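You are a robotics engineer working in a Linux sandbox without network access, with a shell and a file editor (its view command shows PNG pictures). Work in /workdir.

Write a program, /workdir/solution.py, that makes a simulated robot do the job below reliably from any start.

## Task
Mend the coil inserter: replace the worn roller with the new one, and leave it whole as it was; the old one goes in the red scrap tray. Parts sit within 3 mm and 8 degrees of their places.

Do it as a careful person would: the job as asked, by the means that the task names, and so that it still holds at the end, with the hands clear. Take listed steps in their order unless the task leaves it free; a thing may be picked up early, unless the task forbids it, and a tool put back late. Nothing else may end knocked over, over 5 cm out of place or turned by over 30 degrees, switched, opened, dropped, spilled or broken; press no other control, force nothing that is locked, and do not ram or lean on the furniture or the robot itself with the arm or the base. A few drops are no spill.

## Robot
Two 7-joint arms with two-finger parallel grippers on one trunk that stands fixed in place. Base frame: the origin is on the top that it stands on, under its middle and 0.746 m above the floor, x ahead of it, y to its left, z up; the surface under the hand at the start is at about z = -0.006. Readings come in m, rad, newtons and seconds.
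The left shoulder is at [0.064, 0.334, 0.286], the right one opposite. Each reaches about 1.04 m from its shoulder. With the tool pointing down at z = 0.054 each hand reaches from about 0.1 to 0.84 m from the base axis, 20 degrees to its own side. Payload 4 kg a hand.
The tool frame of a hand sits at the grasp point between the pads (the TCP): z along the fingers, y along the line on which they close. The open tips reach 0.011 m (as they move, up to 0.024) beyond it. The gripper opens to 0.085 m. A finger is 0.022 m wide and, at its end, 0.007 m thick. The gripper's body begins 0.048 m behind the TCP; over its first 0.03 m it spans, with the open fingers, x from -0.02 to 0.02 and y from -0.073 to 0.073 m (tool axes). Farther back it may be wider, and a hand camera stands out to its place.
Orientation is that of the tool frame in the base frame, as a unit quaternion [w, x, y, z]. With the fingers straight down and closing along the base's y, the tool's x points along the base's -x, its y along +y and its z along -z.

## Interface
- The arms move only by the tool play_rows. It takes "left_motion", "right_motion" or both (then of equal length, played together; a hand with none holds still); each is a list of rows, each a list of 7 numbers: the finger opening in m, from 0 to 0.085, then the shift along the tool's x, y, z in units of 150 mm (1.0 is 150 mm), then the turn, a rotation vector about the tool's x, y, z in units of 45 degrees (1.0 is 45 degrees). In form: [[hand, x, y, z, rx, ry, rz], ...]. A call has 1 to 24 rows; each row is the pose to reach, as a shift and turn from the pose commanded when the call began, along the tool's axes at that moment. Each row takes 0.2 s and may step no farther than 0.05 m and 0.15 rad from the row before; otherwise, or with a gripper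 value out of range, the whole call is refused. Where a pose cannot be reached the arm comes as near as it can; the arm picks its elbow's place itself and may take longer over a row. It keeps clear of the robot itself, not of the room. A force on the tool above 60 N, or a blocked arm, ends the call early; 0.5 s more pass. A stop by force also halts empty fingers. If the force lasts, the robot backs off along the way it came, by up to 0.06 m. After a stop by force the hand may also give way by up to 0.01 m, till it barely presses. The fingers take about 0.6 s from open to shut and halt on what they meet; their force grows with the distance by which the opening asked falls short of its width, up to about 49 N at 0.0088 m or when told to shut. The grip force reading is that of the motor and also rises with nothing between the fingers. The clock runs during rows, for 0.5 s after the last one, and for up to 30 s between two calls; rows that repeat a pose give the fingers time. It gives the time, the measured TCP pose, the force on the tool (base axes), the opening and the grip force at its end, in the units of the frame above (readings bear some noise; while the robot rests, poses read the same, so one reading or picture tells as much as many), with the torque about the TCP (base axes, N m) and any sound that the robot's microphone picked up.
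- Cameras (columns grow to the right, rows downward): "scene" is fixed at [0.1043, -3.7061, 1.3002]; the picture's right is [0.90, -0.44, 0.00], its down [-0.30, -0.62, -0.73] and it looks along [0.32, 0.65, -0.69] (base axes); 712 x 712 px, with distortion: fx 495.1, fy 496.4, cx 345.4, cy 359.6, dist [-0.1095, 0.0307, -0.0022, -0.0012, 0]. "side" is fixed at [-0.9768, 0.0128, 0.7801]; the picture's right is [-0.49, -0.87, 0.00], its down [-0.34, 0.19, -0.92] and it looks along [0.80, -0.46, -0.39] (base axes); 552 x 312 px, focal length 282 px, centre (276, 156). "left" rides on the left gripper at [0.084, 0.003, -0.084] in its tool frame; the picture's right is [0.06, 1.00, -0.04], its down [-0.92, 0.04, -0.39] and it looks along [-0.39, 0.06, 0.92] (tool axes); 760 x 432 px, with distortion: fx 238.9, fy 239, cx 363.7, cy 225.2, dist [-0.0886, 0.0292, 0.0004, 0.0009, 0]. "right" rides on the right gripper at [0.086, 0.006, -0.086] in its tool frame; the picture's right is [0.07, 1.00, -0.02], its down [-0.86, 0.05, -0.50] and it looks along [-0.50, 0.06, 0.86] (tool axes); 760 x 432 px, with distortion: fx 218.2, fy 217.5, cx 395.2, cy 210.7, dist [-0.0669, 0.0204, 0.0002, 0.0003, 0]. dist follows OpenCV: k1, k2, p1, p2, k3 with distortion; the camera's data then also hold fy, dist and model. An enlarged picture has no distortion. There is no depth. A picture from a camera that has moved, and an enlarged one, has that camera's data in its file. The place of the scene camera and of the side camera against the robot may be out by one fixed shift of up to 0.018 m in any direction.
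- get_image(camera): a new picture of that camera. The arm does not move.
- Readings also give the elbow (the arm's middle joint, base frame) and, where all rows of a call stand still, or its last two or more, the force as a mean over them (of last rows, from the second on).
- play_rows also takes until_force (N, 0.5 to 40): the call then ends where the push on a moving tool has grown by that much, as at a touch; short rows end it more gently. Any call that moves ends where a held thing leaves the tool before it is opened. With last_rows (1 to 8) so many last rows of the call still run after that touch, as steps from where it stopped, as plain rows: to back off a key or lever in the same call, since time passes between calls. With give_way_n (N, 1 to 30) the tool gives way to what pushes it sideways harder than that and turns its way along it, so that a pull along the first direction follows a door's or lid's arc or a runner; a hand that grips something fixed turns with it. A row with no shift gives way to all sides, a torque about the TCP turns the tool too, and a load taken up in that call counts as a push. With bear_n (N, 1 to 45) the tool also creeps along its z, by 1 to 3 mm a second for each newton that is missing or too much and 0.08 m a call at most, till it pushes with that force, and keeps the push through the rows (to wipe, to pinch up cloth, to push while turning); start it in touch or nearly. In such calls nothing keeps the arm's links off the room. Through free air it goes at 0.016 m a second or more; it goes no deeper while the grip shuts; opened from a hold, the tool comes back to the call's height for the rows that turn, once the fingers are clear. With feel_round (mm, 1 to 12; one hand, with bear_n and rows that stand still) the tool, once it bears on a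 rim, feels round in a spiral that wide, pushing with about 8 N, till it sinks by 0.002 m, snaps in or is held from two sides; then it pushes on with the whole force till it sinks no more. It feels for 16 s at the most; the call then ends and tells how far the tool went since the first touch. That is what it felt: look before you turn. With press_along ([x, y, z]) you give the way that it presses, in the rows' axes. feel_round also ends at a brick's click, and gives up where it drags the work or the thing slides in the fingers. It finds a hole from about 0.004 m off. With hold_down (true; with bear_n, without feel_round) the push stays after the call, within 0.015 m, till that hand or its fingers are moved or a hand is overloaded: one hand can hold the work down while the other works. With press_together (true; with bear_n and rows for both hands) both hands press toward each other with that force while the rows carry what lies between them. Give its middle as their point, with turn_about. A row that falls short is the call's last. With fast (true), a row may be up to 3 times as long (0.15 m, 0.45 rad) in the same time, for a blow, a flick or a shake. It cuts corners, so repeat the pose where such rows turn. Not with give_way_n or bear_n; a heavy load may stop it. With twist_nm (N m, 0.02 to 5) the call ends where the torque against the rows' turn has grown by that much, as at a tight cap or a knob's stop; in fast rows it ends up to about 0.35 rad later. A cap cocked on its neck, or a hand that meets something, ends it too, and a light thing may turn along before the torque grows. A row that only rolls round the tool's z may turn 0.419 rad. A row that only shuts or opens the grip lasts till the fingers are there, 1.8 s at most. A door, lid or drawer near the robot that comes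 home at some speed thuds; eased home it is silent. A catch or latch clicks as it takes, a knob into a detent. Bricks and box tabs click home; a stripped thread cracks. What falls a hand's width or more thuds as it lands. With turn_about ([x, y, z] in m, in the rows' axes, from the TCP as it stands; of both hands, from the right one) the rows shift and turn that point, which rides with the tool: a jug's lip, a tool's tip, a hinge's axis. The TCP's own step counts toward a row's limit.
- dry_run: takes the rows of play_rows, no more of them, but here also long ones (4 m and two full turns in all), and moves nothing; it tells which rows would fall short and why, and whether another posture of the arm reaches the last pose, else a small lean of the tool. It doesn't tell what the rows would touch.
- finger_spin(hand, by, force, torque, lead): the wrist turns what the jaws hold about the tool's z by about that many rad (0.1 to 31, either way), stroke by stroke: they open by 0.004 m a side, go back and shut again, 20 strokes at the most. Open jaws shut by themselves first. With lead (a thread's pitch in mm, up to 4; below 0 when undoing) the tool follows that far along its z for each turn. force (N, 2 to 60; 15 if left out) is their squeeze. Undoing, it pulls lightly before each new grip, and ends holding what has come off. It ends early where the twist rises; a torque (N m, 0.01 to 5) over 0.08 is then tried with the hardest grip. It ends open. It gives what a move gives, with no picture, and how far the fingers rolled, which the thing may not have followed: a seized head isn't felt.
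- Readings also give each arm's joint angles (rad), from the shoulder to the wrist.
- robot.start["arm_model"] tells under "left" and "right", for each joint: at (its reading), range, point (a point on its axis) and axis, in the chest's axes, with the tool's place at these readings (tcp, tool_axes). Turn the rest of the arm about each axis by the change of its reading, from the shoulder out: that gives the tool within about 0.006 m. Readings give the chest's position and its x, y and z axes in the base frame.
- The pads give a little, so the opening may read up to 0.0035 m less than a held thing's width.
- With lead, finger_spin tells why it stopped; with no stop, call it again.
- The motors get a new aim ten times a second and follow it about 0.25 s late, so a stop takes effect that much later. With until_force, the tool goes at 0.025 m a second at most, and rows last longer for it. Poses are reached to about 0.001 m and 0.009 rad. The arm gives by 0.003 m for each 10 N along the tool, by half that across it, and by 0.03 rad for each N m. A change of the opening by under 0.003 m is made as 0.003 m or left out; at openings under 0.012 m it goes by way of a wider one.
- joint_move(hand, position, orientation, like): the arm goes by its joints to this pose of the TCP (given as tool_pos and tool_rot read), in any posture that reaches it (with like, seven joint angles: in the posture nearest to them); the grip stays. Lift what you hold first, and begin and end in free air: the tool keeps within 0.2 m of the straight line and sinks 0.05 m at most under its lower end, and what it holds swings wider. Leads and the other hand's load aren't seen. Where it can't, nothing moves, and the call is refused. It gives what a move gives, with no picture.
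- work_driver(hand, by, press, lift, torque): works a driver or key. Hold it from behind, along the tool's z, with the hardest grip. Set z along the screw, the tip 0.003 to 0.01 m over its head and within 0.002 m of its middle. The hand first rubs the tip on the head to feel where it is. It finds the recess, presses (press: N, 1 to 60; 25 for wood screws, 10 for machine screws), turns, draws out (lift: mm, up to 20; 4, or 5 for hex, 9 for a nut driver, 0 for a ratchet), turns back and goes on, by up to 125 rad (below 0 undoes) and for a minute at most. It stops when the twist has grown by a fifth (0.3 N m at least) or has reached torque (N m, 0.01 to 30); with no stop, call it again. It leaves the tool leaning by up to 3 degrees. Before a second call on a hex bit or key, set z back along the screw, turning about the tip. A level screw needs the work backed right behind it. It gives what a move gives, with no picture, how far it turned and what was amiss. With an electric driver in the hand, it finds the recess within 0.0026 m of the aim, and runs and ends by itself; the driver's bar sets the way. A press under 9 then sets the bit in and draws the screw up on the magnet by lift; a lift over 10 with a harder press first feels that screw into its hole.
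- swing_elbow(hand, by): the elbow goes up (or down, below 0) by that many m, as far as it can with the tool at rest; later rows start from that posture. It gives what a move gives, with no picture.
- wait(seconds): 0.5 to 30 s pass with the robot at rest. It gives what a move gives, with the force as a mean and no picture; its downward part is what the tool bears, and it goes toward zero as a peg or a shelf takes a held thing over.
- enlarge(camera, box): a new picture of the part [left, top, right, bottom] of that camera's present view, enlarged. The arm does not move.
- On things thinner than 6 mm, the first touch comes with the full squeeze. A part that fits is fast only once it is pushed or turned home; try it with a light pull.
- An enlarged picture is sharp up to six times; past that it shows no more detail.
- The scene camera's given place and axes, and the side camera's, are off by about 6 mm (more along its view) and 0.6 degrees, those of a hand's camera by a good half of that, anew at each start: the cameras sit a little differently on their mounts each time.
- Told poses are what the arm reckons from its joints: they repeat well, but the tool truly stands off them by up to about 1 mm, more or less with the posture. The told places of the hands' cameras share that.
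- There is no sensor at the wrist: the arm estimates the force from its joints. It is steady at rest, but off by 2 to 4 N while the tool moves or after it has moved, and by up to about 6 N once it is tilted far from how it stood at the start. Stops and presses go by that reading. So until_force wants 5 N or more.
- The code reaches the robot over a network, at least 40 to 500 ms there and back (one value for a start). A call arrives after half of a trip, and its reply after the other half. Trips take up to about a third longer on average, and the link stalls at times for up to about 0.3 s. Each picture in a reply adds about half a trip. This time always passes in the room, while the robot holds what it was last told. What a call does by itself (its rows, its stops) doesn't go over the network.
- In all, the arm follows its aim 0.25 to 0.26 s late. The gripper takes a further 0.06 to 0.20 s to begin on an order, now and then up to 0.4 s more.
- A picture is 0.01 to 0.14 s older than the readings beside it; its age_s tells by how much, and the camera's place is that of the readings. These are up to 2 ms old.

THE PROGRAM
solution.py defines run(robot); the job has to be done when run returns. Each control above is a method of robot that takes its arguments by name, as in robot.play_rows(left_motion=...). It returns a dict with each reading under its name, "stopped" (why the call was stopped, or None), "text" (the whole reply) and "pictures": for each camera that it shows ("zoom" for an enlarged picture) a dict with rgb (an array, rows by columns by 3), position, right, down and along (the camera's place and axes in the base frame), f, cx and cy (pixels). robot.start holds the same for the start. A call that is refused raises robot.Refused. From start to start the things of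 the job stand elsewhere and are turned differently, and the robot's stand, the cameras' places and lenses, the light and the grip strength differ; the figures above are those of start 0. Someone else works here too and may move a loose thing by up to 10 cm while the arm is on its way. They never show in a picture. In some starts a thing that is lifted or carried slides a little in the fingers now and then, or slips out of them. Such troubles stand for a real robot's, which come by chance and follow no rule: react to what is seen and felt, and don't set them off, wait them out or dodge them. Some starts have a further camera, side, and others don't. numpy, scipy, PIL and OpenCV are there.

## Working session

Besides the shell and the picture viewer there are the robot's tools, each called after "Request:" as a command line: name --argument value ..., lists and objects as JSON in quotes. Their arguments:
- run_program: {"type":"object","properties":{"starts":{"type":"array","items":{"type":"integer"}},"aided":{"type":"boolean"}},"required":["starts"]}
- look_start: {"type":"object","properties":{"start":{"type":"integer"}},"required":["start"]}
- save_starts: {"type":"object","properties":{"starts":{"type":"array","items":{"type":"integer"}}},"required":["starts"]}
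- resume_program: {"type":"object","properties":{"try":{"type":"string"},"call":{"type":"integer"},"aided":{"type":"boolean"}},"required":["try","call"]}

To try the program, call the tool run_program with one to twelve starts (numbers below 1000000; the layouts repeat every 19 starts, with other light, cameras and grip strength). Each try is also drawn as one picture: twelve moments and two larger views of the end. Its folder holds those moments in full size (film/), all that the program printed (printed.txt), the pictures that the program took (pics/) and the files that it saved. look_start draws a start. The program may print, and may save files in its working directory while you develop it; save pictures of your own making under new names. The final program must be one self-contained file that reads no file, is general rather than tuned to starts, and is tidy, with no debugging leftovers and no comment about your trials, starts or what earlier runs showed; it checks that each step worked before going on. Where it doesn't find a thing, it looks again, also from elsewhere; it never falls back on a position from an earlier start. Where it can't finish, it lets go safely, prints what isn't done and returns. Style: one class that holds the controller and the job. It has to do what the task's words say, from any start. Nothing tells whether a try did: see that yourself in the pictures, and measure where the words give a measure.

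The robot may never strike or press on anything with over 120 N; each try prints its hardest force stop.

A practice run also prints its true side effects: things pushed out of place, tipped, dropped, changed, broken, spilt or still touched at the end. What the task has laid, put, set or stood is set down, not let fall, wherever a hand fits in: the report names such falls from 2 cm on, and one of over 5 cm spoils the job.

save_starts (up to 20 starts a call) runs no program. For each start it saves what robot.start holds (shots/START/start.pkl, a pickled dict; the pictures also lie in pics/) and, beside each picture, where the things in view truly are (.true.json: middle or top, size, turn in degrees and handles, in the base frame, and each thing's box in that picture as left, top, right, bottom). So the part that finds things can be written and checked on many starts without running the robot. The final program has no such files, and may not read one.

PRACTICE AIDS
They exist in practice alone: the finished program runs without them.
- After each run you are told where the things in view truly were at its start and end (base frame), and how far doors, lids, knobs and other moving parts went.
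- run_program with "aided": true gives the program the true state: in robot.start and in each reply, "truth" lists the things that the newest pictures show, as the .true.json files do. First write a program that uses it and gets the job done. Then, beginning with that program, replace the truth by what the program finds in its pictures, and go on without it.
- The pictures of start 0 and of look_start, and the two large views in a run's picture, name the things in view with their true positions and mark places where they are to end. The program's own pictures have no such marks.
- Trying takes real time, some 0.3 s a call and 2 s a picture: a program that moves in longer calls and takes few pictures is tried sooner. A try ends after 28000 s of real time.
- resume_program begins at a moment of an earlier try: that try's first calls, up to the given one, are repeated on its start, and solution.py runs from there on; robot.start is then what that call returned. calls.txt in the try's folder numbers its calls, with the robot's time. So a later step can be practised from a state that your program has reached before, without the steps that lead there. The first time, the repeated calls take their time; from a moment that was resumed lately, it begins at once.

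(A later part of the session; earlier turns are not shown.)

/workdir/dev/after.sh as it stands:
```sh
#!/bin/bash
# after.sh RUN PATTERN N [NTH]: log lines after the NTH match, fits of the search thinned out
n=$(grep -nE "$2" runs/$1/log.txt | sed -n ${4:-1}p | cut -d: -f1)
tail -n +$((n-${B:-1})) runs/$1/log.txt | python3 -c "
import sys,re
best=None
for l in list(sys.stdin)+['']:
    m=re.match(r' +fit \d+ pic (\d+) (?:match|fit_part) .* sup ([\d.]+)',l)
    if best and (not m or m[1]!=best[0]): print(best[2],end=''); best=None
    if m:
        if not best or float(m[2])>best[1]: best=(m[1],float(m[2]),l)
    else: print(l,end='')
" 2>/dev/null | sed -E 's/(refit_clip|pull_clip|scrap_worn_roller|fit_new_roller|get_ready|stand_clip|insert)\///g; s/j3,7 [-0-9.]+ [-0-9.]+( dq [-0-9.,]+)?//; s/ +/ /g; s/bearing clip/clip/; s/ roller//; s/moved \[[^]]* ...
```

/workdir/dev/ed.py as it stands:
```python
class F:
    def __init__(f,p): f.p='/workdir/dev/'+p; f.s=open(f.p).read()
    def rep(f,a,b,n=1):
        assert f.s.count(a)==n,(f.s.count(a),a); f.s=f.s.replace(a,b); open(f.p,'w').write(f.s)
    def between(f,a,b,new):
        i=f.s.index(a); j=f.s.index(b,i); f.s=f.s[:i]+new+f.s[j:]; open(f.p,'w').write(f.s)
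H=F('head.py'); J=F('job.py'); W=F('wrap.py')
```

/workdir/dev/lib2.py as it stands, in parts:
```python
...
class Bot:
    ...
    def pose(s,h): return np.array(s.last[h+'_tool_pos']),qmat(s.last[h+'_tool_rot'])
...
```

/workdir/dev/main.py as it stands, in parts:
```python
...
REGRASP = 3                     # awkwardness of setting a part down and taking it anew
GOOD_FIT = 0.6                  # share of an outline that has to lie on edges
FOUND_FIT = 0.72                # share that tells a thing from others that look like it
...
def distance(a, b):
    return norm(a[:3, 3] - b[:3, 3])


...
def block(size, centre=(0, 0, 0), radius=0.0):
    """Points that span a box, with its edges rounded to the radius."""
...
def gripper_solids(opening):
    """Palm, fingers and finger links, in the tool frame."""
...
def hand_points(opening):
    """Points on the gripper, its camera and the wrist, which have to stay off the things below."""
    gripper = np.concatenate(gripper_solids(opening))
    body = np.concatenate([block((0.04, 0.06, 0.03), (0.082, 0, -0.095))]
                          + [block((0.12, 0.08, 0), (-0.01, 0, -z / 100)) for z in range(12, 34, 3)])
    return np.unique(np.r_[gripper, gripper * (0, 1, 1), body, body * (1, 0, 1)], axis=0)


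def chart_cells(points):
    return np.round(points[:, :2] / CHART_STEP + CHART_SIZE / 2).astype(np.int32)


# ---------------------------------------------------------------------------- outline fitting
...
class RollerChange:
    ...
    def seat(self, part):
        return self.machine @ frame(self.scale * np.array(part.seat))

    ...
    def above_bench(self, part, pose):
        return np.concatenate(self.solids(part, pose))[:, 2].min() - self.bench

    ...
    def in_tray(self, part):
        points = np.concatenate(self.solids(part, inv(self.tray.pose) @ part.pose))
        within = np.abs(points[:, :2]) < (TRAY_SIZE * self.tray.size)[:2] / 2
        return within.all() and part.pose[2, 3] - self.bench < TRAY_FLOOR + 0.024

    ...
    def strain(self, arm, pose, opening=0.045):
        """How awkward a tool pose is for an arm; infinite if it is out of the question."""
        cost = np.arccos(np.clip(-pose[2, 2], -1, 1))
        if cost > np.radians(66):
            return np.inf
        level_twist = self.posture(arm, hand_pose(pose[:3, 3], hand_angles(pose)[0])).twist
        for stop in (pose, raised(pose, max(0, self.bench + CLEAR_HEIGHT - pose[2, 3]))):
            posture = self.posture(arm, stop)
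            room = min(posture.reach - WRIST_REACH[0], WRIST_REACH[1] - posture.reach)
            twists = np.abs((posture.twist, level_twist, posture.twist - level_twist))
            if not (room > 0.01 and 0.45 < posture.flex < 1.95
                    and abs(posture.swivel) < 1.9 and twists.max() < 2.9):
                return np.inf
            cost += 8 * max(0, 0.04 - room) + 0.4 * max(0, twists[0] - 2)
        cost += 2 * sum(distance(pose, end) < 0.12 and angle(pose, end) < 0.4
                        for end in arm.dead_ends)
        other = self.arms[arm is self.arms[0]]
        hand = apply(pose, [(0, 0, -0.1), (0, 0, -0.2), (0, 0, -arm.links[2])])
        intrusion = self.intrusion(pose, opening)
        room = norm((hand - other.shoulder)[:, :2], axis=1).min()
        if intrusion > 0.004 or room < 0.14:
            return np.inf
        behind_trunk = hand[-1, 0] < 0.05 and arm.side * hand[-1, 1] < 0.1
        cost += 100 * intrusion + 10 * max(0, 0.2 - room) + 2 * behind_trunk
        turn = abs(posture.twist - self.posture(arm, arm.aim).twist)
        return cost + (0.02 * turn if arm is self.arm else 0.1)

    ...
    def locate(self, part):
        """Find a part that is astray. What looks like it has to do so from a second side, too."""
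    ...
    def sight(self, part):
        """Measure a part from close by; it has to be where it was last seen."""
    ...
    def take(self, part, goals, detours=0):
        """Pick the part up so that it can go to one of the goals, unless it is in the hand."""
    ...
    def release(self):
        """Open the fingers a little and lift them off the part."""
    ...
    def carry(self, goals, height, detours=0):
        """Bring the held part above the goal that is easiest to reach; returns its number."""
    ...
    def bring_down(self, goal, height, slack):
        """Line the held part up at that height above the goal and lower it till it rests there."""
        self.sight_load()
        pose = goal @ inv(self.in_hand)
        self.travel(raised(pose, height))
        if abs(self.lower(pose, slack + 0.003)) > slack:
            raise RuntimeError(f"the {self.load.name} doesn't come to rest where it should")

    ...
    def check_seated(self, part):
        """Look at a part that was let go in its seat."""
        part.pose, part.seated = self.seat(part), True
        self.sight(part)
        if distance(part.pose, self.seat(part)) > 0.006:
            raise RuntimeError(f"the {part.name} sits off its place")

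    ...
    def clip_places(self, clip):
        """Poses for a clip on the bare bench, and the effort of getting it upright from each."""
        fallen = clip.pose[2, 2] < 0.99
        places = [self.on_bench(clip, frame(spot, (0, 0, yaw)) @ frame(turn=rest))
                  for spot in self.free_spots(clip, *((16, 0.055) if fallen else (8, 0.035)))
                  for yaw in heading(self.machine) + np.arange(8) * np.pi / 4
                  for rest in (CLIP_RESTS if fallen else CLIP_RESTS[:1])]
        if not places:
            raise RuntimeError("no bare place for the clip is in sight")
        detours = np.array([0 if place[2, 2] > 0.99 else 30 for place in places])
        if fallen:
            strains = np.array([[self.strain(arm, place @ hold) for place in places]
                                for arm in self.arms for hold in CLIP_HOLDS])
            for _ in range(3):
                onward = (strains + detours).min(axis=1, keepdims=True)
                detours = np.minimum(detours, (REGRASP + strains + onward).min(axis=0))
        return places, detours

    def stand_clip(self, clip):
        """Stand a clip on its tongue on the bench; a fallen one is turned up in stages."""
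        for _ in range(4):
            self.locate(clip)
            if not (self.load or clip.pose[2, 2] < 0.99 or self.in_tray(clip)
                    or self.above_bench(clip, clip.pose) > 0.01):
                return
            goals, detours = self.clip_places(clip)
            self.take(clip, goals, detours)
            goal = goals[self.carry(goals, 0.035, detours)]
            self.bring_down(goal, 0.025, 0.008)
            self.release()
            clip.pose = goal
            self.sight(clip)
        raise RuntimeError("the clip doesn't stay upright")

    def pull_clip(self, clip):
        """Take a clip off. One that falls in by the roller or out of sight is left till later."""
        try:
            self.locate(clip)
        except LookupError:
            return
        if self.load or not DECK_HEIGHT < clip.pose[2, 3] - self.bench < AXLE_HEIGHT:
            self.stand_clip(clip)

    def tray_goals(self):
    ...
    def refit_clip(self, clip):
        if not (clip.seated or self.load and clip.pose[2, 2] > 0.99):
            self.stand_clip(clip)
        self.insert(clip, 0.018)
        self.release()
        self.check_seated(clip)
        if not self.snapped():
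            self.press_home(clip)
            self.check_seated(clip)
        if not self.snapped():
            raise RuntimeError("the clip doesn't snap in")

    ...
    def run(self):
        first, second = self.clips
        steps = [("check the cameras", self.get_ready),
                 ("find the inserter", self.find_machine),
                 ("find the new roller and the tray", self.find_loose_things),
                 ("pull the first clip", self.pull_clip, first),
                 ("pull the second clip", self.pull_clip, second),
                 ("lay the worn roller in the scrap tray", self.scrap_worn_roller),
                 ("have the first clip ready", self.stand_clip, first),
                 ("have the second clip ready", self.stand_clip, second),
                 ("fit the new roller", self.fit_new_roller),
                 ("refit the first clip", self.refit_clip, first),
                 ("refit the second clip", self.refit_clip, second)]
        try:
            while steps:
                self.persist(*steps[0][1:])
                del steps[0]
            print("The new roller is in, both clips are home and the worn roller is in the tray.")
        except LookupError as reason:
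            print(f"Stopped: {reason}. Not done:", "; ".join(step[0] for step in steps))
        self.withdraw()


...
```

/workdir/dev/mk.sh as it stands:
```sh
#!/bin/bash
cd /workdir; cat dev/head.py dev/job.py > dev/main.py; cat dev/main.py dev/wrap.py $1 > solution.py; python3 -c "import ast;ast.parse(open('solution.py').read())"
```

```bash
cd /workdir/dev; cat > /tmp/e.py <<'E'
from ed import *
J.between('''    def stand_clip(self, clip):''','''    def pull_clip''','''    def park_clip(self, clip):
        """Move a clip to the bare bench: onto its tongue, or a stage nearer to that."""
        goals, detours = self.clip_places(clip)
        self.take(clip, goals, detours)
        goal = goals[self.carry(goals, 0.035, detours)]
        self.bring_down(goal, 0.025, 0.008)
        self.release()
        clip.pose = goal
        self.sight(clip)

    def clear_clip(self, clip):
        """See to it that a clip is on the bench, out of the rollers' way."""
        self.locate(clip)
        if self.load or self.in_tray(clip) or self.above_bench(clip, clip.pose) > 0.01:
            self.park_clip(clip)

    def stand_clip(self, clip):
        """See to it that a clip is upright; a fallen one is turned up in stages."""
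        self.locate(clip)
        for _ in range(5):
            if clip.pose[2, 2] > UPRIGHT:
                return
            self.park_clip(clip)
        raise RuntimeError("the clip doesn't stay upright")

''')
J.rep('''AXLE_HEIGHT:
            self.stand_clip(clip)''','''AXLE_HEIGHT:
            self.clear_clip(clip)''')
J.rep('''        if not (clip.seated or self.load and clip.pose[2, 2] > 0.99):
            self.stand_clip(clip)
''','''        self.stand_clip(clip)
''')
J.rep('''("have the first clip ready", self.stand_clip, first)''','''("have the first clip ready", self.clear_clip, first)''')
J.rep('''("have the second clip ready", self.stand_clip, second)''','''("have the second clip ready", self.clear_clip, second)''')
J.rep('''clip.pose[2, 2] < 0.99''','''clip.pose[2, 2] < UPRIGHT''')
J.rep('''place[2, 2] > 0.99 else 30 ''','''place[2, 2] > UPRIGHT else 10 * REGRASP ''')
H.rep('''GOOD_FIT = 0.6 ''','''UPRIGHT = 0.99                  # cosine of the most that an upright clip leans
GOOD_FIT = 0.6 ''')
E
PYTHONPATH=. python3 /tmp/e.py; ./mk.sh; cd ..; f(){ sed -E 's/(refit_clip|pull_clip|scrap_worn_roller|fit_new_roller|stand_clip|insert)\///g; s/ +/ /g; s/bearing //; s/moved \[[^]]*\] //'| cut -c1-${1:-190}; }; sed -n 680,714p runs/022_start90/log.txt | f; echo; n=$(grep -n "fell short" runs/022_start91/log.txt | head -1 | cut -d: -f1); sed -n $((n-9)),$((n+36))p runs/022_start91/log.txt | f 260
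```

```text
287 464s take/travel/arrive r [0.0947, 0.1064, 0.1664] [141 0 0] F [ 1 -1 0] w 0.0448 g0 j3,7 -0.4 -2.4 dq -0.3,0.0,-0.4,0.0,0.2,0.0,-0.2 
288 465s take/travel/arrive r [0.0969, 0.107, 0.1653] [141 0 0] F [0 0 0] w 0.0448 g0 j3,7 -0.4 -2.4 dq -0.3,0.0,-0.4,0.0,0.2,0.0,-0.2 
289 467s take/travel r [0.0958, 0.1228, 0.1663] [139 0 28] F [-1 0 -2] w 0.0448 g0 j3,7 -0.2 -2.6 dq -0.1,0.0,-0.2,0.0,0.1,0.0,-0.1 {'right hand out of reach, approached as far as the arm ca
290 468s take/travel/arrive r [0.096, 0.1225, 0.1661] [139 0 28] F [ 0 0 -2] w 0.0448 g0 j3,7 -0.2 -2.6 dq -0.1,0.0,-0.2,0.0,0.1,0.0,-0.1 
291 474s take/travel/retrace r [0.2717, -0.3446, 0.2866] [-179 0 0] F [1 2 1] w 0.0448 g0 j3,7 0.8 -0.4 dq 1.2,-0.2,0.8,0.0,0.3,0.1,-0.5 
292 476s take/travel/retrace r [0.1396, -0.5474, 0.3691] [-160 0 0] F [-1 0 -1] w 0.0448 g0 j3,7 0.7 0.3 dq 2.0,-0.7,0.7,0.0,0.6,0.4,-1.3 
293 477s take/travel/untangle/rise r [0.1398, -0.5469, 0.3703] [-160 0 0] F [0 0 0] w 0.0448 g0 j3,7 0.8 0.3 dq 2.0,-0.6,0.8,0.0,0.6,0.4,-1.2 
294 483s take/travel/untangle joint_move r [0.1401, -0.547, 0.3701] [-160 0 0] F [1 1 1] w 0.0448 g0 j3,7 0.1 1.6 dq 0.1,0.0,0.1,-0.0,0.0,-0.0,-0.0 
PRINT Trying again: the arm fell short of its goal
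295 484s back_off/rise r [0.14, -0.5469, 0.3713] [-160 0 0] F [0 0 1] w 0.0448 g0 j3,7 0.1 1.6 dq 0.1,0.0,0.1,-0.0,0.0,-0.0,-0.0 
296 489s clip_places/free_spots/hover/travel r [0.1871, -0.0655, 0.2311] [-30 0 0] F [0 0 0] w 0.0848 g0 j3,7 -1.3 1.2 dq -1.1,0.2,-1.3,-0.0,0.3,0.0,-0.3 
298 492s take/travel r [0.0966, 0.124, 0.1668] [-41 0 -25] F [-2 -1 0] w 0.0448 g0 j3,7 -0.7 0.3 dq -0.4,0.1,-0.7,0.0,0.4,0.1,-0.3 {'right hand out of reach, approached as far as the arm can
299 493s take/travel/arrive r [0.0968, 0.1239, 0.167] [-41 0 -25] F [-2 -1 0] w 0.0448 g0 j3,7 -0.7 0.3 dq -0.4,0.1,-0.7,0.0,0.4,0.1,-0.3 
300 497s take/travel/retrace r [0.1868, -0.0674, 0.2306] [-30 0 0] F [0 2 0] w 0.0448 g0 j3,7 -1.3 1.2 dq -1.1,0.2,-1.3,-0.0,0.2,0.0,-0.3 
PRINT Trying again: the arm fell short of its goal
301 497s back_off/rise r [0.1865, -0.0672, 0.2318] [-30 0 0] F [0 2 1] w 0.0448 g0 j3,7 -1.3 1.2 dq -1.1,0.2,-1.3,-0.0,0.2,0.0,-0.3 
302 499s clip_places/free_spots/hover/travel r [0.1864, -0.0653, 0.2307] [-30 0 0] F [0 0 2] w 0.0848 g0 j3,7 -1.2 1.2 dq -1.1,0.2,-1.2,-0.0,0.3,0.0,-0.3 
304 502s take/travel r [0.0962, 0.1237, 0.1653] [-41 0 -25] F [-2 0 -1] w 0.0448 g0 j3,7 -0.6 0.3 dq -0.3,0.1,-0.6,0.0,0.4,0.1,-0.3 {'right hand out of reach, approached as far as the arm ca
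305 503s take/travel/arrive r [0.0963, 0.1235, 0.1652] [-41 0 -25] F [-2 -1 -1] w 0.0448 g0 j3,7 -0.6 0.3 dq -0.3,0.1,-0.6,0.0,0.4,0.1,-0.3 
306 506s take/travel/retrace r [0.1863, -0.0661, 0.2297] [-30 0 0] F [0 0 0] w 0.0448 g0 j3,7 -1.3 1.2 dq -1.1,0.2,-1.3,-0.0,0.2,0.0,-0.3 
PRINT Trying again: the arm fell short of its goal
307 507s back_off/rise r [0.1861, -0.0662, 0.2309] [-30 0 0] F [ 0 0 -1] w 0.0448 g0 j3,7 -1.2 1.2 dq -1.1,0.2,-1.2,-0.0,0.2,0.0,-0.3 
308 509s clip_places/free_spots/hover/travel r [0.1872, -0.0661, 0.2305] [-30 0 0] F [-1 0 0] w 0.0848 g0 j3,7 -1.2 1.2 dq -1.1,0.2,-1.2,-0.0,0.2,0.0,-0.3 
310 515s take/travel r [0.1024, 0.1119, 0.1647] [149 0 0] F [1 0 0] w 0.0448 g0 j3,7 -0.2 -2.1 dq -0.1,0.0,-0.2,0.0,0.1,-0.0,-0.1 
311 517s take/travel r [0.0972, 0.1232, 0.1645] [139 0 27] F [-1 -1 0] w 0.0448 g0 j3,7 -0.0 -2.5 dq -0.0,-0.0,-0.0,0.0,0.0,-0.0,-0.0 {'right hand out of reach, approached as far as the arm 
312 518s take/travel/arrive r [0.0972, 0.1231, 0.1644] [139 0 27] F [-1 -1 0] w 0.0448 g0 j3,7 -0.0 -2.5 dq -0.0,-0.0,-0.0,0.0,0.0,-0.0,-0.0 
313 524s take/travel/retrace r [0.1541, 0.0021, 0.1856] [-99 0 0] F [0 2 1] w 0.0448 g0 j3,7 -0.4 -0.0 dq -0.3,0.0,-0.4,0.0,0.1,0.0,-0.1 
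314 526s take/travel/retrace r [0.1864, -0.0663, 0.231] [-30 0 0] F [-2 0 0] w 0.0448 g0 j3,7 -0.6 1.4 dq -0.5,0.0,-0.6,-0.0,0.1,-0.0,-0.0 
PRINT Trying again: the arm fell short of its goal
315 527s back_off/rise r [0.1865, -0.0666, 0.2316] [-30 0 0] F [-2 1 0] w 0.0448 g0 j3,7 -0.6 1.4 dq -0.5,0.0,-0.6,-0.0,0.1,-0.0,-0.0 
316 528s clip_places/free_spots/hover/travel r [0.1863, -0.0664, 0.2305] [-30 0 0] F [-1 1 0] w 0.0848 g0 j3,7 -0.6 1.4 dq -0.5,0.0,-0.6,-0.0,0.1,-0.0,-0.0 
318 532s take/travel r [0.1066, 0.1138, 0.1064] [-41 0 0] F [-1 0 2] w 0.0448 g0 j3,7 -0.4 0.7 dq -0.3,0.0,-0.4,0.0,0.3,0.0,-0.3 
 fit 443 pic 97 fit_part clip sup 0.99 vis 1.00 [0.1058 0.1152 0.0097] 0.4deg ERR [-0.6 0.2 2.7]
320 533s take/close_on/travel r [0.1058, 0.1142, 0.0613] [-41 0 0] F [0 0 1] w 0.0448 g0 j3,7 -0.4 0.6 dq -0.3,0.0,-0.4,0.0,0.4,0.0,-0.3 
321 536s take/close_on/lower r [0.1059, 0.1142, 0.0264] [-41 0 0] F [1 0 1] w 0.0448 g0 j3,7 -0.4 0.6 dq -0.2,0.0,-0.4,0.0,0.4,0.0,-0.4 

270 501s take/travel l [0.2014, -0.1282, 0.1629] [13 0 0] F [-3 1 0] w 0.0452 g0 j3,7 -2.6 2.0 dq -2.9,-1.1,-2.6,-0.0,-0.3,0.0,0.3 
271 503s take/travel l [0.2055, -0.1745, 0.102] [ 3 0 40] F [-2 -1 2] w 0.0452 g0 j3,7 -2.7 2.6 dq -3.0,-2.0,-2.7,-0.0,-0.3,0.2,0.2 
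 fit 391 pic 79 fit_part clip sup 1.00 vis 1.00 [ 0.1927 -0.176 0.007 ] 1.6deg ERR [ 1.7 -0.4 3. ]
273 505s take/close_on/travel l [0.2073, -0.1761, 0.0646] [ 4 0 38] F [-6 4 12] w 0.0452 g0 j3,7 -2.6 2.6 dq -2.9,-2.1,-2.6,-0.0,-0.3,0.2,0.2 
274 506s take/close_on/travel/arrive l [0.2074, -0.1761, 0.0643] [ 4 0 38] F [-5 4 12] w 0.0452 g0 j3,7 -2.6 2.6 dq -2.9,-2.1,-2.6,-0.0,-0.3,0.2,0.2 
275 507s take/close_on/travel/arrive l [0.2073, -0.1761, 0.0646] [ 4 0 38] F [-6 4 24] w 0.0452 g0 j3,7 -2.6 2.6 dq -2.9,-2.1,-2.6,-0.0,-0.3,0.2,0.2 
276 509s take/close_on/travel/retrace l [0.2071, -0.1726, 0.09] [ 3 1 43] F [-1 -2 2] w 0.0452 g0 j3,7 -2.7 2.6 dq -3.0,-2.1,-2.7,-0.0,-0.3,0.2,0.2 
277 510s take/close_on/travel/untangle/rise l [0.2156, -0.1733, 0.2152] [ 3 1 44] F [-1 -1 0] w 0.0452 g0 j3,7 -2.6 2.4 dq -3.0,-1.8,-2.6,-0.0,-0.3,0.2,0.2 
278 519s take/close_on/travel/untangle joint_move l [0.2152, -0.1735, 0.2155] [ 2 1 43] F [0 0 4] w 0.0452 g0 j3,7 -0.1 2.2 dq -0.0,0.0,-0.1,0.0,0.0,-0.0,-0.0 
PRINT Trying again: the arm fell short of its goal
279 520s back_off/rise l [0.2153, -0.1733, 0.2157] [ 2 1 43] F [0 0 4] w 0.0452 g0 j3,7 -0.1 2.2 dq -0.0,0.0,-0.1,0.0,0.0,-0.0,-0.0 
280 526s clip_places/free_spots/hover/switch_to/stand_by/travel l [0.26, 0.4065, 0.332] [121 0 0] F [-2 0 1] w 0.0452 g0 j3,7 0.8 0.8 dq 1.3,-0.2,0.8,0.0,0.3,0.1,-0.6 
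281 529s clip_places/free_spots/hover/switch_to/stand_by/travel swing_elbow l [0.2602, 0.406, 0.3318] [121 0 0] F [-2 0 -2] w 0.0452 g0 j3,7 0.3 1.3 dq 0.3,-0.0,0.3,-0.0,0.1,-0.0,-0.1 
282 531s clip_places/free_spots/hover/switch_to/stand_by/travel l [0.1401, 0.5454, 0.3698] [160 0 0] F [-3 1 -1] w 0.0452 g0 j3,7 0.6 1.2 dq 0.9,-0.1,0.6,0.0,0.2,0.0,-0.3 
283 532s clip_places/free_spots/hover/switch_to/stand_by/travel swing_elbow l [0.1398, 0.5454, 0.3696] [160 0 0] F [-1 2 -1] w 0.0452 g0 j3,7 0.5 1.4 dq 0.6,-0.0,0.5,0.0,0.1,0.0,-0.2 
284 536s clip_places/free_spots/hover/travel r [0.2104, -0.2549, 0.2281] [120 0 0] F [ 4 -2 0] w 0.0852 g0 j3,7 -0.8 -0.7 dq -1.5,-0.3,-0.8,-0.0,-0.4,0.2,0.9 
285 538s clip_places/free_spots/hover/travel swing_elbow r [0.2103, -0.2552, 0.228] [120 0 0] F [ 0 -1 1] w 0.0852 g0 j3,7 -0.5 -1.2 dq -0.7,-0.0,-0.5,-0.0,-0.1,0.0,0.3 
287 542s take/switch_to/stand_by/travel r [0.1386, -0.546, 0.3678] [-160 0 0] F [ 1 -1 -2] w 0.0852 g0 j3,7 0.8 1.0 dq 1.4,-0.3,0.8,0.0,0.3,0.1,-0.6 
288 546s take/switch_to/stand_by/travel swing_elbow r [0.139, -0.546, 0.3676] [-160 0 0] F [ 1 -1 1] w 0.0852 g0 j3,7 0.1 1.5 dq 0.2,0.0,0.1,-0.0,0.0,-0.0,-0.1 
289 551s take/travel l [0.2023, -0.1281, 0.1625] [13 0 0] F [-2 2 -1] w 0.0452 g0 j3,7 -0.8 1.2 dq -0.5,0.2,-0.8,-0.0,0.6,0.1,-0.5 
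290 553s take/travel swing_elbow l [0.2024, -0.1283, 0.1628] [14 0 0] F [-2 1 -1] w 0.0452 g0 j3,7 -0.2 1.5 dq -0.1,0.0,-0.2,0.0,0.1,0.0,-0.1 
291 556s take/travel l [0.2064, -0.1748, 0.1025] [ 3 0 40] F [-2 -1 2] w 0.0452 g0 j3,7 -0.5 2.1 dq -0.2,0.1,-0.5,-0.0,0.4,-0.1,-0.2 
 fit 392 pic 81 fit_part clip sup 0.99 vis 1.00 [ 0.1928 -0.1763 0.0072] 1.8deg ERR [ 1.7 -0.6 3.2]
293 557s take/close_on/travel l [0.2078, -0.1757, 0.0641] [ 4 0 38] F [-3 3 15] w 0.0452 g0 j3,7 -0.5 2.1 dq -0.2,0.1,-0.5,-0.0,0.4,-0.1,-0.2 
294 558s take/close_on/travel/arrive l [0.208, -0.1757, 0.0637] [ 4 0 38] F [-3 2 14] w 0.0452 g0 j3,7 -0.5 2.1 dq -0.2,0.1,-0.5,-0.0,0.4,-0.1,-0.2 
295 559s take/close_on/travel/arrive l [0.2078, -0.1761, 0.0643] [ 4 -1 38] F [-5 6 25] w 0.0452 g0 j3,7 -0.5 2.1 dq -0.2,0.1,-0.5,-0.0,0.4,-0.1,-0.3 
296 561s take/close_on/travel/retrace l [0.2075, -0.1746, 0.0907] [ 2 1 44] F [-2 0 2] w 0.0452 g0 j3,7 -0.5 2.1 dq -0.2,0.1,-0.5,-0.0,0.4,-0.1,-0.2 
PRINT Trying again: the arm fell short of its goal
297 564s back_off/rise l [0.2082, -0.1748, 0.1627] [ 2 1 44] F [-1 0 0] w 0.0452 g0 j3,7 -0.5 2.1 dq -0.2,0.1,-0.5,-0.0,0.4,-0.1,-0.2 
298 569s clip_places/free_spots/hover/switch_to/stand_by/travel l [0.2672, 0.3905, 0.3149] [119 0 0] F [-2 0 1] w 0.0452 g0 j3,7 0.6 1.0 dq 0.8,-0.1,0.6,0.0,0.2,0.0,-0.3 
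299 571s clip_places/free_spots/hover/switch_to/stand_by/travel l [0.1416, 0.5456, 0.3683] [160 0 0] F [-3 -1 -2] w 0.0452 g0 j3,7 0.8 1.0 dq 1.4,-0.3,0.8,0.0,0.3,0.1,-0.6 
300 574s clip_places/free_spots/hover/switch_to/stand_by/travel swing_elbow l [0.1425, 0.5462, 0.3683] [160 0 0] F [-3 0 0] w 0.0452 g0 j3,7 0.3 1.5 dq 0.3,-0.0,0.3,-0.0,0.1,-0.0,-0.1 
301 578s clip_places/free_spots/hover/travel r [0.2109, -0.2551, 0.2277] [120 0 0] F [ 2 -1 0] w 0.0852 g0 j3,7 -0.8 -0.4 dq -1.7,-0.4,-0.8,-0.0,-0.5,0.3,1.1 
302 581s clip_places/free_spots/hover/travel swing_elbow r [0.2101, -0.2554, 0.2282] [120 0 0] F [ 0 -1 1] w 0.0852 g0 j3,7 -0.3 -1.3 dq -0.4,-0.0,-0.3,-0.0,-0.1,0.0,0.2 
304 585s take/switch_to/stand_by/travel r [0.1388, -0.546, 0.3669] [-160 0 0] F [1 1 0] w 0.0852 g0 j3,7 0.9 0.9 dq 1.5,-0.3,0.9,0.0,0.4,0.1,-0.7 
305 588s take/switch_to/stand_by/travel swing_elbow r [0.1389, -0.5464, 0.3668] [-160 0 0] F [ 1 -1 0] w 0.0852 g0 j3,7 0.3 1.5 dq 0.4,-0.0,0.3,-0.0,0.1,-0.0,-0.1 
306 594s take/travel l [0.2024, -0.1284, 0.1622] [13 0 0] F [-3 0 0] w 0.0452 g0 j3,7 -1.0 1.1 dq -0.6,0.2,-1.0,-0.0,0.7,0.2,-0.6 
307 596s take/travel swing_elbow l [0.2028, -0.128, 0.1631] [13 0 0] F [-2 1 1] w 0.0452 g0 j3,7 -0.4 1.4 dq -0.3,0.0,-0.4,-0.0,0.3,0.0,-0.2 
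308 599s take/travel l [0.2074, -0.1742, 0.1028] [ 3 0 40] F [-2 -1 3] w 0.0452 g0 j3,7 -0.7 2.0 dq -0.3,0.1,-0.7,-0.0,0.5,-0.1,-0.4 
309 601s take/travel swing_elbow l [0.2069, -0.1742, 0.1027] [ 3 0 40] F [-2 -2 1] w 0.0452 g0 j3,7 -0.0 2.4 dq -0.0,-0.0,-0.0,0.0,0.0,-0.0,0.0 
 fit 393 pic 83 fit_part clip sup 1.00 vis 1.00 [ 0.1927 -0.1761 0.0072] 1.5deg ERR [ 1.6 -0.5 3.1]
311 602s take/close_on/travel l [0.2084, -0.1762, 0.0645] [ 4 0 38] F [-1 2 14] w 0.0452 g0 j3,7 0.0 2.4 dq -0.0,-0.0,0.0,0.0,-0.0,0.0,0.0 
312 604s take/close_on/travel/arrive l [0.2085, -0.1761, 0.064] [ 4 0 38] F [-1 1 14] w 0.0452 g0 j3,7 0.0 2.4 dq -0.0,-0.0,0.0,0.0,-0.0,0.0,0.0 
313 605s take/close_on/travel/arrive l [0.2084, -0.1766, 0.0644] [ 4 -1 38] F [-3 4 24] w 0.0452 g0 j3,7 0.0 2.4 dq -0.0,-0.0,0.0,0.0,-0.0,0.0,0.0 
314 606s take/close_on/travel/retrace l [0.2062, -0.1726, 0.0893] [ 2 1 44] F [ 0 -1 0] w 0.0452 g0 j3,7 -0.0 2.4 dq -0.0,-0.0,-0.0,0.0,0.0,-0.0,-0.0 
PRINT Trying again: the arm fell short of its goal
```

```bash
cd /workdir; f(){ sed -E 's/(refit_clip|pull_clip|scrap_worn_roller|fit_new_roller|stand_clip|insert)\///g; s/ +/ /g; s/bearing //; s/moved \[[^]]*\] //'| cut -c1-${1:-190}; }; grep -B7 -A3 "PRINT.*was blocked" runs/022_start91/log.txt | f 330; echo; grep -B9 -A3 "PRINT.*no way" runs/022_start89/log.txt | f 200;  echo; B=22 dev/after.sh 022_start89 "sits off" 24
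```

```text
395 761s press_home l [0.3251, -0.3309, 0.1213] [94 0 9] F [-3 4 25] w 0.0 g31 j3,7 -2.4 0.6 dq -3.0,-2.2,-2.4,-0.0,-0.7,0.1,0.3 
396 762s press_home l [0.325, -0.3305, 0.1215] [94 0 9] F [-2 3 27] w 0.0 g31 j3,7 -2.4 0.7 dq -3.0,-2.1,-2.4,-0.0,-0.7,0.1,0.3 
397 763s press_home l [0.325, -0.3305, 0.1215] [94 0 9] F [-3 4 31] w 0.0 g31 j3,7 -2.4 0.7 dq -3.0,-2.1,-2.4,0.0,-0.7,0.1,0.3 
398 764s press_home l [0.325, -0.3304, 0.1215] [94 0 9] F [-3 3 34] w 0.0 g31 j3,7 -2.4 0.7 dq -3.0,-2.1,-2.4,0.0,-0.7,0.1,0.3 
399 765s press_home l [0.325, -0.3302, 0.1214] [94 0 9] F [-3 2 38] w 0.0 g31 j3,7 -2.4 0.7 dq -3.0,-2.1,-2.4,-0.0,-0.7,0.1,0.3 
400 766s press_home l [0.3249, -0.3303, 0.1214] [94 0 9] F [-4 4 41] w 0.0 g31 j3,7 -2.4 0.7 dq -2.9,-2.1,-2.4,-0.0,-0.7,0.1,0.3 
401 767s press_home l [0.325, -0.3296, 0.1226] [94 -1 10] F [-6 2 3] w 0.0 g31 j3,7 -2.4 0.7 dq -2.9,-2.1,-2.4,-0.0,-0.7,0.1,0.3 {'stopped': 'stopped in row 1 (left hand): the arm was blocked; the commanded pose is now the measured one'}
PRINT Trying again: stopped in row 1 (left hand): the arm was blocked; the commanded pose is now the measured one
402 769s back_off/rise l [0.3245, -0.3302, 0.1617] [94 -1 10] F [-3 0 0] w 0.0 g34 j3,7 -2.4 0.6 dq -3.0,-2.0,-2.4,-0.0,-0.7,0.1,0.3 
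403 775s take/switch_to/stand_by/travel l [0.257, 0.4157, 0.3273] [148 0 0] F [-3 0 -1] w 0.0 g33 j3,7 -2.3 -0.2 dq -1.2,1.1,-2.3,-0.0,0.6,0.4,-1.2 
404 778s take/switch_to/stand_by/travel swing_elbow l [0.257, 0.4157, 0.327] [147 0 0] F [-1 3 0] w 0.0 g33 j3,7 -2.4 0.7 dq -2.2,0.5,-2.4,-0.0,0.2,0.0,-0.3 

 fit 141 pic 38 fit_part clip sup 0.99 vis 1.00 [0.1487 0.0292 0.0056] 0.0deg ERR [-0.6 0.5 0.6]
133 235s take/lift/rise r [0.1461, 0.0379, 0.0479] [-74 0 -24] F [-2 -1 0] w 0.036 g35 j3,7 -2.6 0.7 dq -2.9,-1.7,-2.6,0.0,-0.4,0.0,0.4 
134 241s carry/travel r [0.1971, 0.0187, 0.0757] [175 0 0] F [-2 -1 0] w 0.036 g36 j3,7 -2.2 -0.5 dq -2.6,-1.2,-2.2,-0.0,-0.8,0.2,0.8 
135 242s carry/travel swing_elbow r [0.1969, 0.0185, 0.0755] [175 0 0] F [-1 -1 1] w 0.036 g35 j3,7 -2.7 -0.8 dq -2.9,-1.1,-2.7,0.0,-0.4,0.1,0.5 
136 245s carry/travel r [0.2089, 0.0139, 0.1632] [149 0 32] F [-3 -1 -2] w 0.036 g35 j3,7 -2.2 -1.8 dq -2.6,-1.2,-2.2,-0.0,-0.5,-0.1,0.6 {'right hand out of reach, approached as far as the arm can': "
137 246s carry/travel/arrive r [0.2089, 0.0137, 0.163] [149 0 32] F [-3 -1 -2] w 0.036 g36 j3,7 -2.2 -1.8 dq -2.6,-1.2,-2.2,-0.0,-0.5,-0.1,0.6 
138 251s carry/travel/retrace r [0.1583, 0.0339, 0.0947] [-102 0 0] F [-1 1 0] w 0.036 g36 j3,7 -2.7 0.5 dq -2.8,-1.0,-2.7,0.0,-0.4,0.0,0.4 
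139 255s carry/travel/retrace r [0.1454, 0.0392, 0.0492] [-74 0 -24] F [-2 -1 0] w 0.036 g35 j3,7 -2.6 0.7 dq -2.9,-1.7,-2.6,0.0,-0.4,0.0,0.4 
140 258s carry/travel/untangle/rise r [0.1454, 0.0392, 0.2284] [-74 0 -24] F [-2 0 0] w 0.036 g36 j3,7 -2.5 0.7 dq -2.8,-1.1,-2.5,0.0,-0.2,-0.0,0.3 
PRINT Trying again: it found no way there; nothing moved
141 259s back_off/rise r [0.1454, 0.0392, 0.2284] [-74 0 -24] F [-2 0 -1] w 0.036 g36 j3,7 -2.5 0.7 dq -2.8,-1.1,-2.5,0.0,-0.2,-0.0,0.3 
142 261s clip_places/free_spots/hover/travel r [0.224, -0.0757, 0.2275] [-90 0 0] F [-2 0 -1] w 0.036 g36 j3,7 -2.3 0.8 dq -2.5,-0.2,-2.3,-0.0,-0.1,0.0,0.2 
 INHAND clip [-7.3 -0.1 24.5] -91.0 66

211 373s carry/travel l [0.3522, -0.1316, 0.156] [104 0 0] F [-2 -2 -1] w 0.036 g36 
 INHAND clip [1.4 0.5 26. ] -76.0 0
 fit 162 pic 55 sight_machine machine sup 0.78 vis 0.43 [0.3306 -0.0515 0.0661] 0.1deg ERR [-0.4 -1.5 3.1]
 INHAND clip [1.4 0.5 26. ] -76.0 0
 fit 163 pic 56 fit_part clip sup 1.00 vis 1.00 [0.3517 -0.133 0.1366] 0.2deg ERR [-0.3 0.1 0.6]
214 375s bring_down/travel l [0.3527, -0.1328, 0.1289] [104 0 0] F [-1 -1 2] w 0.036 g36 
215 378s bring_down/lower l [0.3513, -0.1321, 0.1101] [104 0 0] F [-2 0 1] w 0.036 g36 {'stopped': 'TOUCH'}
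216 379s release/fingers l [0.3521, -0.1328, 0.1101] [104 0 0] F [-1 1 0] w 0.044 g0 
217 380s release/rise l [0.3521, -0.1334, 0.1404] [104 0 0] F [-1 1 -1] w 0.044 g0 
218 381s release/rise l [0.3525, -0.1332, 0.1903] [104 0 0] F [-1 -1 0] w 0.06 g0 
 TRUTH clip [0.352, -0.133, 0.084] -76.0 0
 fit 165 pic 57 fit_part clip sup 0.92 vis 1.00 [0.3503 -0.1315 0.0883] 4.3deg ERR [-1.5 1.1 -1.7]
220 383s press_home/fingers l [0.3525, -0.1331, 0.1905] [104 0 0] F [-1 -2 0] w 0.0 g28 
221 384s press_home/travel l [0.352, -0.1339, 0.1361] [104 0 0] F [-2 2 3] w 0.0 g27 
222 387s press_home/lower l [0.3521, -0.1347, 0.1219] [104 0 0] F [-2 2 7] w 0.0 g26 
223 388s press_home l [0.352, -0.1347, 0.1218] [104 0 0] F [-3 3 13] w 0.0 g25 
224 389s press_home l [0.3517, -0.1343, 0.1209] [104 0 0] F [-4 6 18] w 0.0 g26 {'heard': 'snap'}
225 391s press_home l [0.3516, -0.1342, 0.1243] [104 0 0] F [0 3 -1] w 0.0 g27 
226 392s press_home/rise l [0.3519, -0.1344, 0.1449] [104 0 0] F [-2 0 0] w 0.0 g27 
227 393s press_home/rise l [0.3515, -0.1344, 0.1947] [104 0 0] F [1 1 1] w 0.06 g0 
 fit 166 pic 58 fit_part clip sup 0.90 vis 1.00 [0.3497 -0.1312 0.0871] 4.8deg ERR [-1.1 1.4 -1.9]
PRINT Trying again: the clip sits off its place
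229 394s back_off/rise l [0.3517, -0.1345, 0.1954] [104 0 0] F [0 1 0] w 0.06 g0 
230 396s take/travel l [0.3505, -0.1309, 0.1858] [104 0 0] F [-1 0 2] w 0.0449 g0 
```

```bash
cd /workdir; B=9 dev/after.sh 022_start96 "come to rest" 18; echo; B=16 dev/after.sh 022_start98 "come to rest" 18
```

```text
140 244s carry/travel l [0.3297, -0.209, 0.1532] [85 0 0] F [-1 1 -1] w 0.0359 g35 
 INHAND clip [0.2 -0.2 24.2] -95.0 1
 fit 108 pic 39 sight_machine machine sup 0.90 vis 0.43 [0.3363 -0.1241 0.0615] 0.1deg ERR [0.3 -0.1 0.5]
 INHAND clip [0.2 -0.2 25.2] -95.0 1
 fit 109 pic 40 fit_part clip sup 0.99 vis 1.00 [0.3298 -0.2092 0.1354] 0.1deg ERR [-0.2 -0.2 1.5]
143 246s bring_down/travel l [0.3295, -0.2085, 0.1223] [85 0 0] F [-3 1 0] w 0.0359 g35 
144 248s bring_down/lower l [0.3295, -0.2088, 0.1108] [85 0 0] F [-4 2 1] w 0.0359 g36 {'stopped': 'TOUCH'}
145 250s bring_down/lower l [0.3294, -0.2088, 0.1108] [85 0 0] F [-4 1 1] w 0.0359 g36 {'stopped': 'TOUCH'}
PRINT Trying again: the clip doesn't come to rest where it should
146 252s back_off/rise l [0.3295, -0.209, 0.1294] [85 0 0] F [-2 0 0] w 0.0359 g36 
147 253s carry/travel l [0.3305, -0.2095, 0.1531] [86 0 0] F [-2 0 1] w 0.0359 g36 
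 INHAND clip [-0.4 0.5 29.1] -94.0 0
 fit 111 pic 41 sight_machine machine sup 0.90 vis 0.43 [0.3366 -0.1241 0.0616] 0.0deg ERR [0.6 -0.1 0.6]
 INHAND clip [-0.4 0.5 29.1] -94.0 0
 fit 113 pic 42 fit_part clip sup 0.99 vis 1.00 [0.3305 -0.2095 0.1311] 0.3deg ERR [0.5 -0.5 1.1]
150 255s bring_down/travel l [0.3304, -0.2092, 0.127] [86 0 0] F [-3 0 2] w 0.0359 g35 
151 258s bring_down/lower l [0.3297, -0.2086, 0.1106] [86 0 0] F [-3 2 2] w 0.0359 g36 {'stopped': 'TOUCH'}
152 259s release/fingers l [0.3303, -0.2096, 0.1106] [86 0 0] F [-2 1 1] w 0.0435 g0 

125 206s take/lift/rise r [0.1742, -0.0018, 0.0553] [-174 0 -8] F [0 0 -4] w 0.0339 g40 
126 210s carry/travel r [0.3213, -0.1006, 0.1495] [-89 8 -8] F [-1 2 -4] w 0.0339 g40 
 INHAND new [-2.2 0.2 17.1] -89.0 8
 fit 93 pic 38 sight_machine machine sup 0.98 vis 0.79 [0.3222 -0.1025 0.0615] 0.3deg ERR [0.2 0.5 0.5]
 INHAND new [-2.2 0.2 17.1] -89.0 8
 fit 94 pic 39 fit_part new sup 0.79 vis 1.00 [0.3237 -0.1047 0.1329] 0.1deg ERR [-0.3 0.3 -0.1]
129 212s bring_down/travel r [0.3213, -0.099, 0.1187] [-89 8 -8] F [-1 2 -3] w 0.0339 g40 
130 214s bring_down/lower r [0.321, -0.0995, 0.0938] [-89 8 -8] F [0 1 -4] w 0.0339 g40 {'stopped': 'TOUCH'}
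131 215s bring_down/lower r [0.321, -0.0992, 0.0937] [-89 8 -7] F [-1 1 -2] w 0.0339 g39 {'stopped': 'TOUCH'}
PRINT Trying again: the new doesn't come to rest where it should
132 217s back_off/rise r [0.3212, -0.0995, 0.1238] [-89 8 -7] F [-1 2 -6] w 0.0339 g40 
133 218s carry/travel r [0.3202, -0.0976, 0.1481] [-89 8 -8] F [-2 1 -4] w 0.0339 g40 
 INHAND new [-2.1 -0.5 16.6] -89.0 9
 fit 102 pic 40 sight_machine machine sup 0.98 vis 0.78 [0.3224 -0.1023 0.0616] 0.0deg ERR [0.4 0.7 0.6]
 INHAND new [-2.1 -0.5 16.6] -89.0 9
 fit 110 pic 41 fit_part new sup 0.78 vis 1.00 [0.3225 -0.102 0.1318] 0.0deg ERR [0.5 -0. -0.2]
136 220s bring_down/travel r [0.3199, -0.098, 0.1172] [-89 8 -8] F [-1 1 -3] w 0.0339 g40 
137 223s bring_down/lower r [0.3202, -0.0984, 0.0772] [-89 8 -8] F [1 2 -4] w 0.0339 g40 {'stopped': 'TOUCH'}
```

```bash
cd /workdir; B=24 W=120 dev/after.sh 022_start91 "PRINT.*was blocked" 17; echo ...; B=0 W=120 dev/after.sh 022_start91 "PRINT.*was blocked" 90 | grep -vE "stand_by|release|INHAND" | tail -32; grep -h -B1 "snap" runs/02[012]*/log.txt | grep -v snap | grep press_home | sed -E 's/.*F \[ *-?[0-9]+ +-?[0-9]+ +(-?[0-9]+)\].*/\1/' | sort -n | tr '\n' ' '
```

```text
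 fit 410 pic 97 fit_part clip sup 0.92 vis 1.00 [0.3259 -0.3359 0.1374] 0.6deg ERR [-0.1 0.1 0.3]
381 743s bring_down/travel l [0.325, -0.3346, 0.1267] [94 0 8] F [-3 1 0] w 0.0364 g41 
382 746s bring_down/lower l [0.325, -0.334, 0.1111] [94 0 8] F [-4 2 2] w 0.0364 g41 {'stopped': 'TOUCH'}
383 748s release/fingers l [0.3251, -0.334, 0.1111] [94 0 8] F [-3 1 1] w 0.044 g0 
384 749s release/rise l [0.3258, -0.3346, 0.1411] [94 0 8] F [-3 0 0] w 0.0444 g0 
385 750s release/rise l [0.3259, -0.3346, 0.1919] [94 0 8] F [-3 2 0] w 0.0604 g0 
 TRUTH clip [0.325, -0.336, 0.084] 94.0 0
 fit 412 pic 98 fit_part clip sup 0.85 vis 1.00 [0.3256 -0.3355 0.0929] 0.9deg ERR [0.6 0.5 2.8]
387 752s press_home/fingers l [0.3259, -0.3346, 0.1908] [94 0 8] F [-3 2 0] w 0.0 g33 
388 753s press_home/travel l [0.3254, -0.3323, 0.1342] [94 0 8] F [-2 1 0] w 0.0 g33 
389 756s press_home/lower l [0.3256, -0.3327, 0.1232] [94 0 8] F [-3 1 1] w 0.0 g31 {'stopped': 'TOUCH'}
390 757s press_home l [0.3255, -0.3327, 0.123] [94 0 8] F [-3 2 5] w 0.0 g31 
391 758s press_home l [0.3255, -0.3312, 0.1215] [94 0 8] F [-4 4 8] w 0.0 g32 
392 758s press_home l [0.3253, -0.3311, 0.1213] [94 0 8] F [-4 4 13] w 0.0 g31 
393 759s press_home l [0.3252, -0.331, 0.1213] [94 0 8] F [-3 3 17] w 0.0 g31 
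394 760s press_home l [0.3252, -0.3308, 0.1213] [94 0 9] F [-3 3 20] w 0.0 g31 
395 761s press_home l [0.3251, -0.3309, 0.1213] [94 0 9] F [-3 4 25] w 0.0 g31 
...
PRINT Trying again: stopped in row 1 (left hand): the arm was blocked; the commanded pose is now the measured one
402 769s back_off/rise l [0.3245, -0.3302, 0.1617] [94 -1 10] F [-3 0 0] w 0.0 g34 
408 788s take/travel r [0.3257, -0.3357, 0.1912] [-86 0 0] F [0 1 0] w 0.0452 g0 
 fit 413 pic 99 sight_machine machine sup 0.94 vis 0.64 [0.32 -0.2486 0.0653] 0.1deg ERR [-0. 1.4 2.3]
410 790s take/close_on/travel r [0.3261, -0.3337, 0.1455] [-86 0 0] F [1 -2 -2] w 0.0452 g0 
411 793s take/close_on/lower r [0.3257, -0.334, 0.1102] [-86 0 0] F [-1 -1 0] w 0.0452 g0 
412 795s take/close_on/fingers r [0.3256, -0.334, 0.1104] [-86 0 0] F [-1 -1 0] w 0.0367 g41 
413 798s take/lift/rise r [0.3257, -0.3338, 0.1467] [-86 0 0] F [-2 -2 -3] w 0.0364 g40 
414 798s carry/travel r [0.3252, -0.3343, 0.1589] [-86 0 0] F [0 0 -1] w 0.0364 g41 
 fit 414 pic 100 sight_machine machine sup 0.99 vis 0.56 [0.3202 -0.2485 0.0647] 0.2deg ERR [0.2 1.5 1.7]
 fit 415 pic 101 fit_part clip sup 0.96 vis 1.00 [0.3255 -0.3348 0.1363] 1.5deg ERR [0.6 1.3 1.2]
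417 800s bring_down/travel r [0.3251, -0.3329, 0.1311] [-87 0 -2] F [1 -2 0] w 0.0364 g41 
418 803s bring_down/lower r [0.3256, -0.3333, 0.1138] [-87 0 -2] F [-1 -1 1] w 0.0364 g40 {'stopped': 'TOUCH'}
 fit 417 pic 102 fit_part clip sup 0.92 vis 1.00 [0.3255 -0.3329 0.0944] 0.2deg ERR [0.6 2.1 4.3]
423 809s press_home/fingers r [0.3255, -0.3329, 0.1936] [-87 0 -2] F [0 -1 -2] w 0.0 g24 
424 810s press_home/travel r [0.3257, -0.3334, 0.135] [-87 0 -2] F [0 -2 1] w 0.0 g24 
425 813s press_home/lower r [0.3261, -0.3328, 0.1225] [-87 0 -2] F [-1 -2 3] w 0.0 g24 {'stopped': 'TOUCH'}
426 814s press_home r [0.3263, -0.3331, 0.1222] [-87 1 -2] F [-2 0 11] w 0.0 g31 
427 814s press_home r [0.3256, -0.3327, 0.1211] [-87 1 -2] F [-4 -2 20] w 0.0 g31 {'heard': 'snap'}
428 816s press_home r [0.3257, -0.333, 0.1235] [-87 0 -2] F [0 -2 0] w 0.0 g24 
429 818s press_home/rise r [0.3258, -0.333, 0.1434] [-87 0 -2] F [-1 -2 -1] w 0.0 g24 
430 819s press_home/rise r [0.3254, -0.3333, 0.1933] [-87 0 -2] F [0 0 -3] w 0.0609 g0 
 fit 418 pic 103 fit_part clip sup 0.91 vis 1.00 [0.3252 -0.3331 0.0929] 0.3deg ERR [0.2 2.9 3.9]
PRINT The new is in, both clips are home and the worn roller is in the tray.
cpu 37.98236191
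11 11 12 12 13 13 13 13 14 14 14 15 15 16 16 17 17 17 18 18 18 18 19 20 20 20 21 21 22 22 22 22 22 23 23 24 24 24 24 24 24 24 24 24 24 26 26 26 27 27 28 29 30 30 30 30 31 31 31 31 32 32 33 
```

```bash
cd /workdir/dev; cat > /tmp/e.py <<'E'
from ed import *
H.between('''    gripper = np.concatenate(gripper_solids(opening))''','''def chart_cells''','''    gripper = np.concatenate(gripper_solids(opening))
    camera = [block((0, 0.06, 0.03), (x, 0, -0.095)) for x in (0.062, 0.075, 0.089, 0.102)]
    wrist = [block((0.12, 0.08, 0), (-0.01, 0, -z / 100)) for z in range(12, 34, 3)]
    body = np.concatenate(camera + wrist)
    points = np.r_[np.linspace(gripper, gripper * (-1, 1, 1), 3).reshape(-1, 3),
                   np.linspace(body, body * (1, -1, 1), 5).reshape(-1, 3)]
    return np.unique(points, axis=0)


''')
J.rep('''cost += 2 * sum(distance(pose, end) < 0.12''','''cost += 4 * sum(distance(pose, end) < 0.12''')
J.rep('''room < 0.14:''','''room < 0.16:''')
J.rep('''10 * max(0, 0.2 - room)''','''20 * max(0, 0.2 - room)''')
J.rep('''self.seat(part)) > 0.006:''','''self.seat(part)) > 0.008:''')
E
PYTHONPATH=. python3 /tmp/e.py; ./mk.sh; (python3 w2.py 3 2 "[0,0,0,0,1]" > /tmp/a.txt &  python3 w2.py 4 3 "[0,.7,.1,.2,0]" > /tmp/b.txt; wait; cat /tmp/a.txt /tmp/b.txt)
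```

```text
3 | 2 | 1 | 0 | 18 | 17 | 16 | 15 | 14 | 13 | 12 | 11 | 10 | 9 | 8 | 7 | 6 4:D!(151,-193) | 5 | 4 | [(('down', 'D!'), 1), (('down', 'XXxU'), 1), (('down', 'XYyU'), 1), (('down', 'XxU'), 9), (('down', 'XxxU'), 2), (('down', 'XxyU'), 1), (('down', 'YXxU'), 4), (('down', 'YXxxU'), 1), (('down', 'YYyU'), 3), (('down', 'YyU'), 11), (('down', 'YyyU'), 4)] 235.38179206848145 [1.393 2.872 3.736 4.531]
3 | 2 | 1 | 0 | 18 | 17 | 16 | 15 1:D!(84,-181) | 14 | 13 | 12 | 11 | 10 | 9 | 8 | 7 | 6 | 5 | 4 | [(('end', 'xU'), 9), (('end', 'xxU'), 6), (('end', 'xyU'), 1), (('end', 'zxU'), 1), (('lean', 'xU'), 5), (('lean', 'yU'), 1), (('side', 'D!'), 1), (('side', 'yU'), 11), (('side', 'yyU'), 20), (('side', 'zyU'), 2)] 223.53429985046387 [1.003 1.361 1.752 4.088]
```

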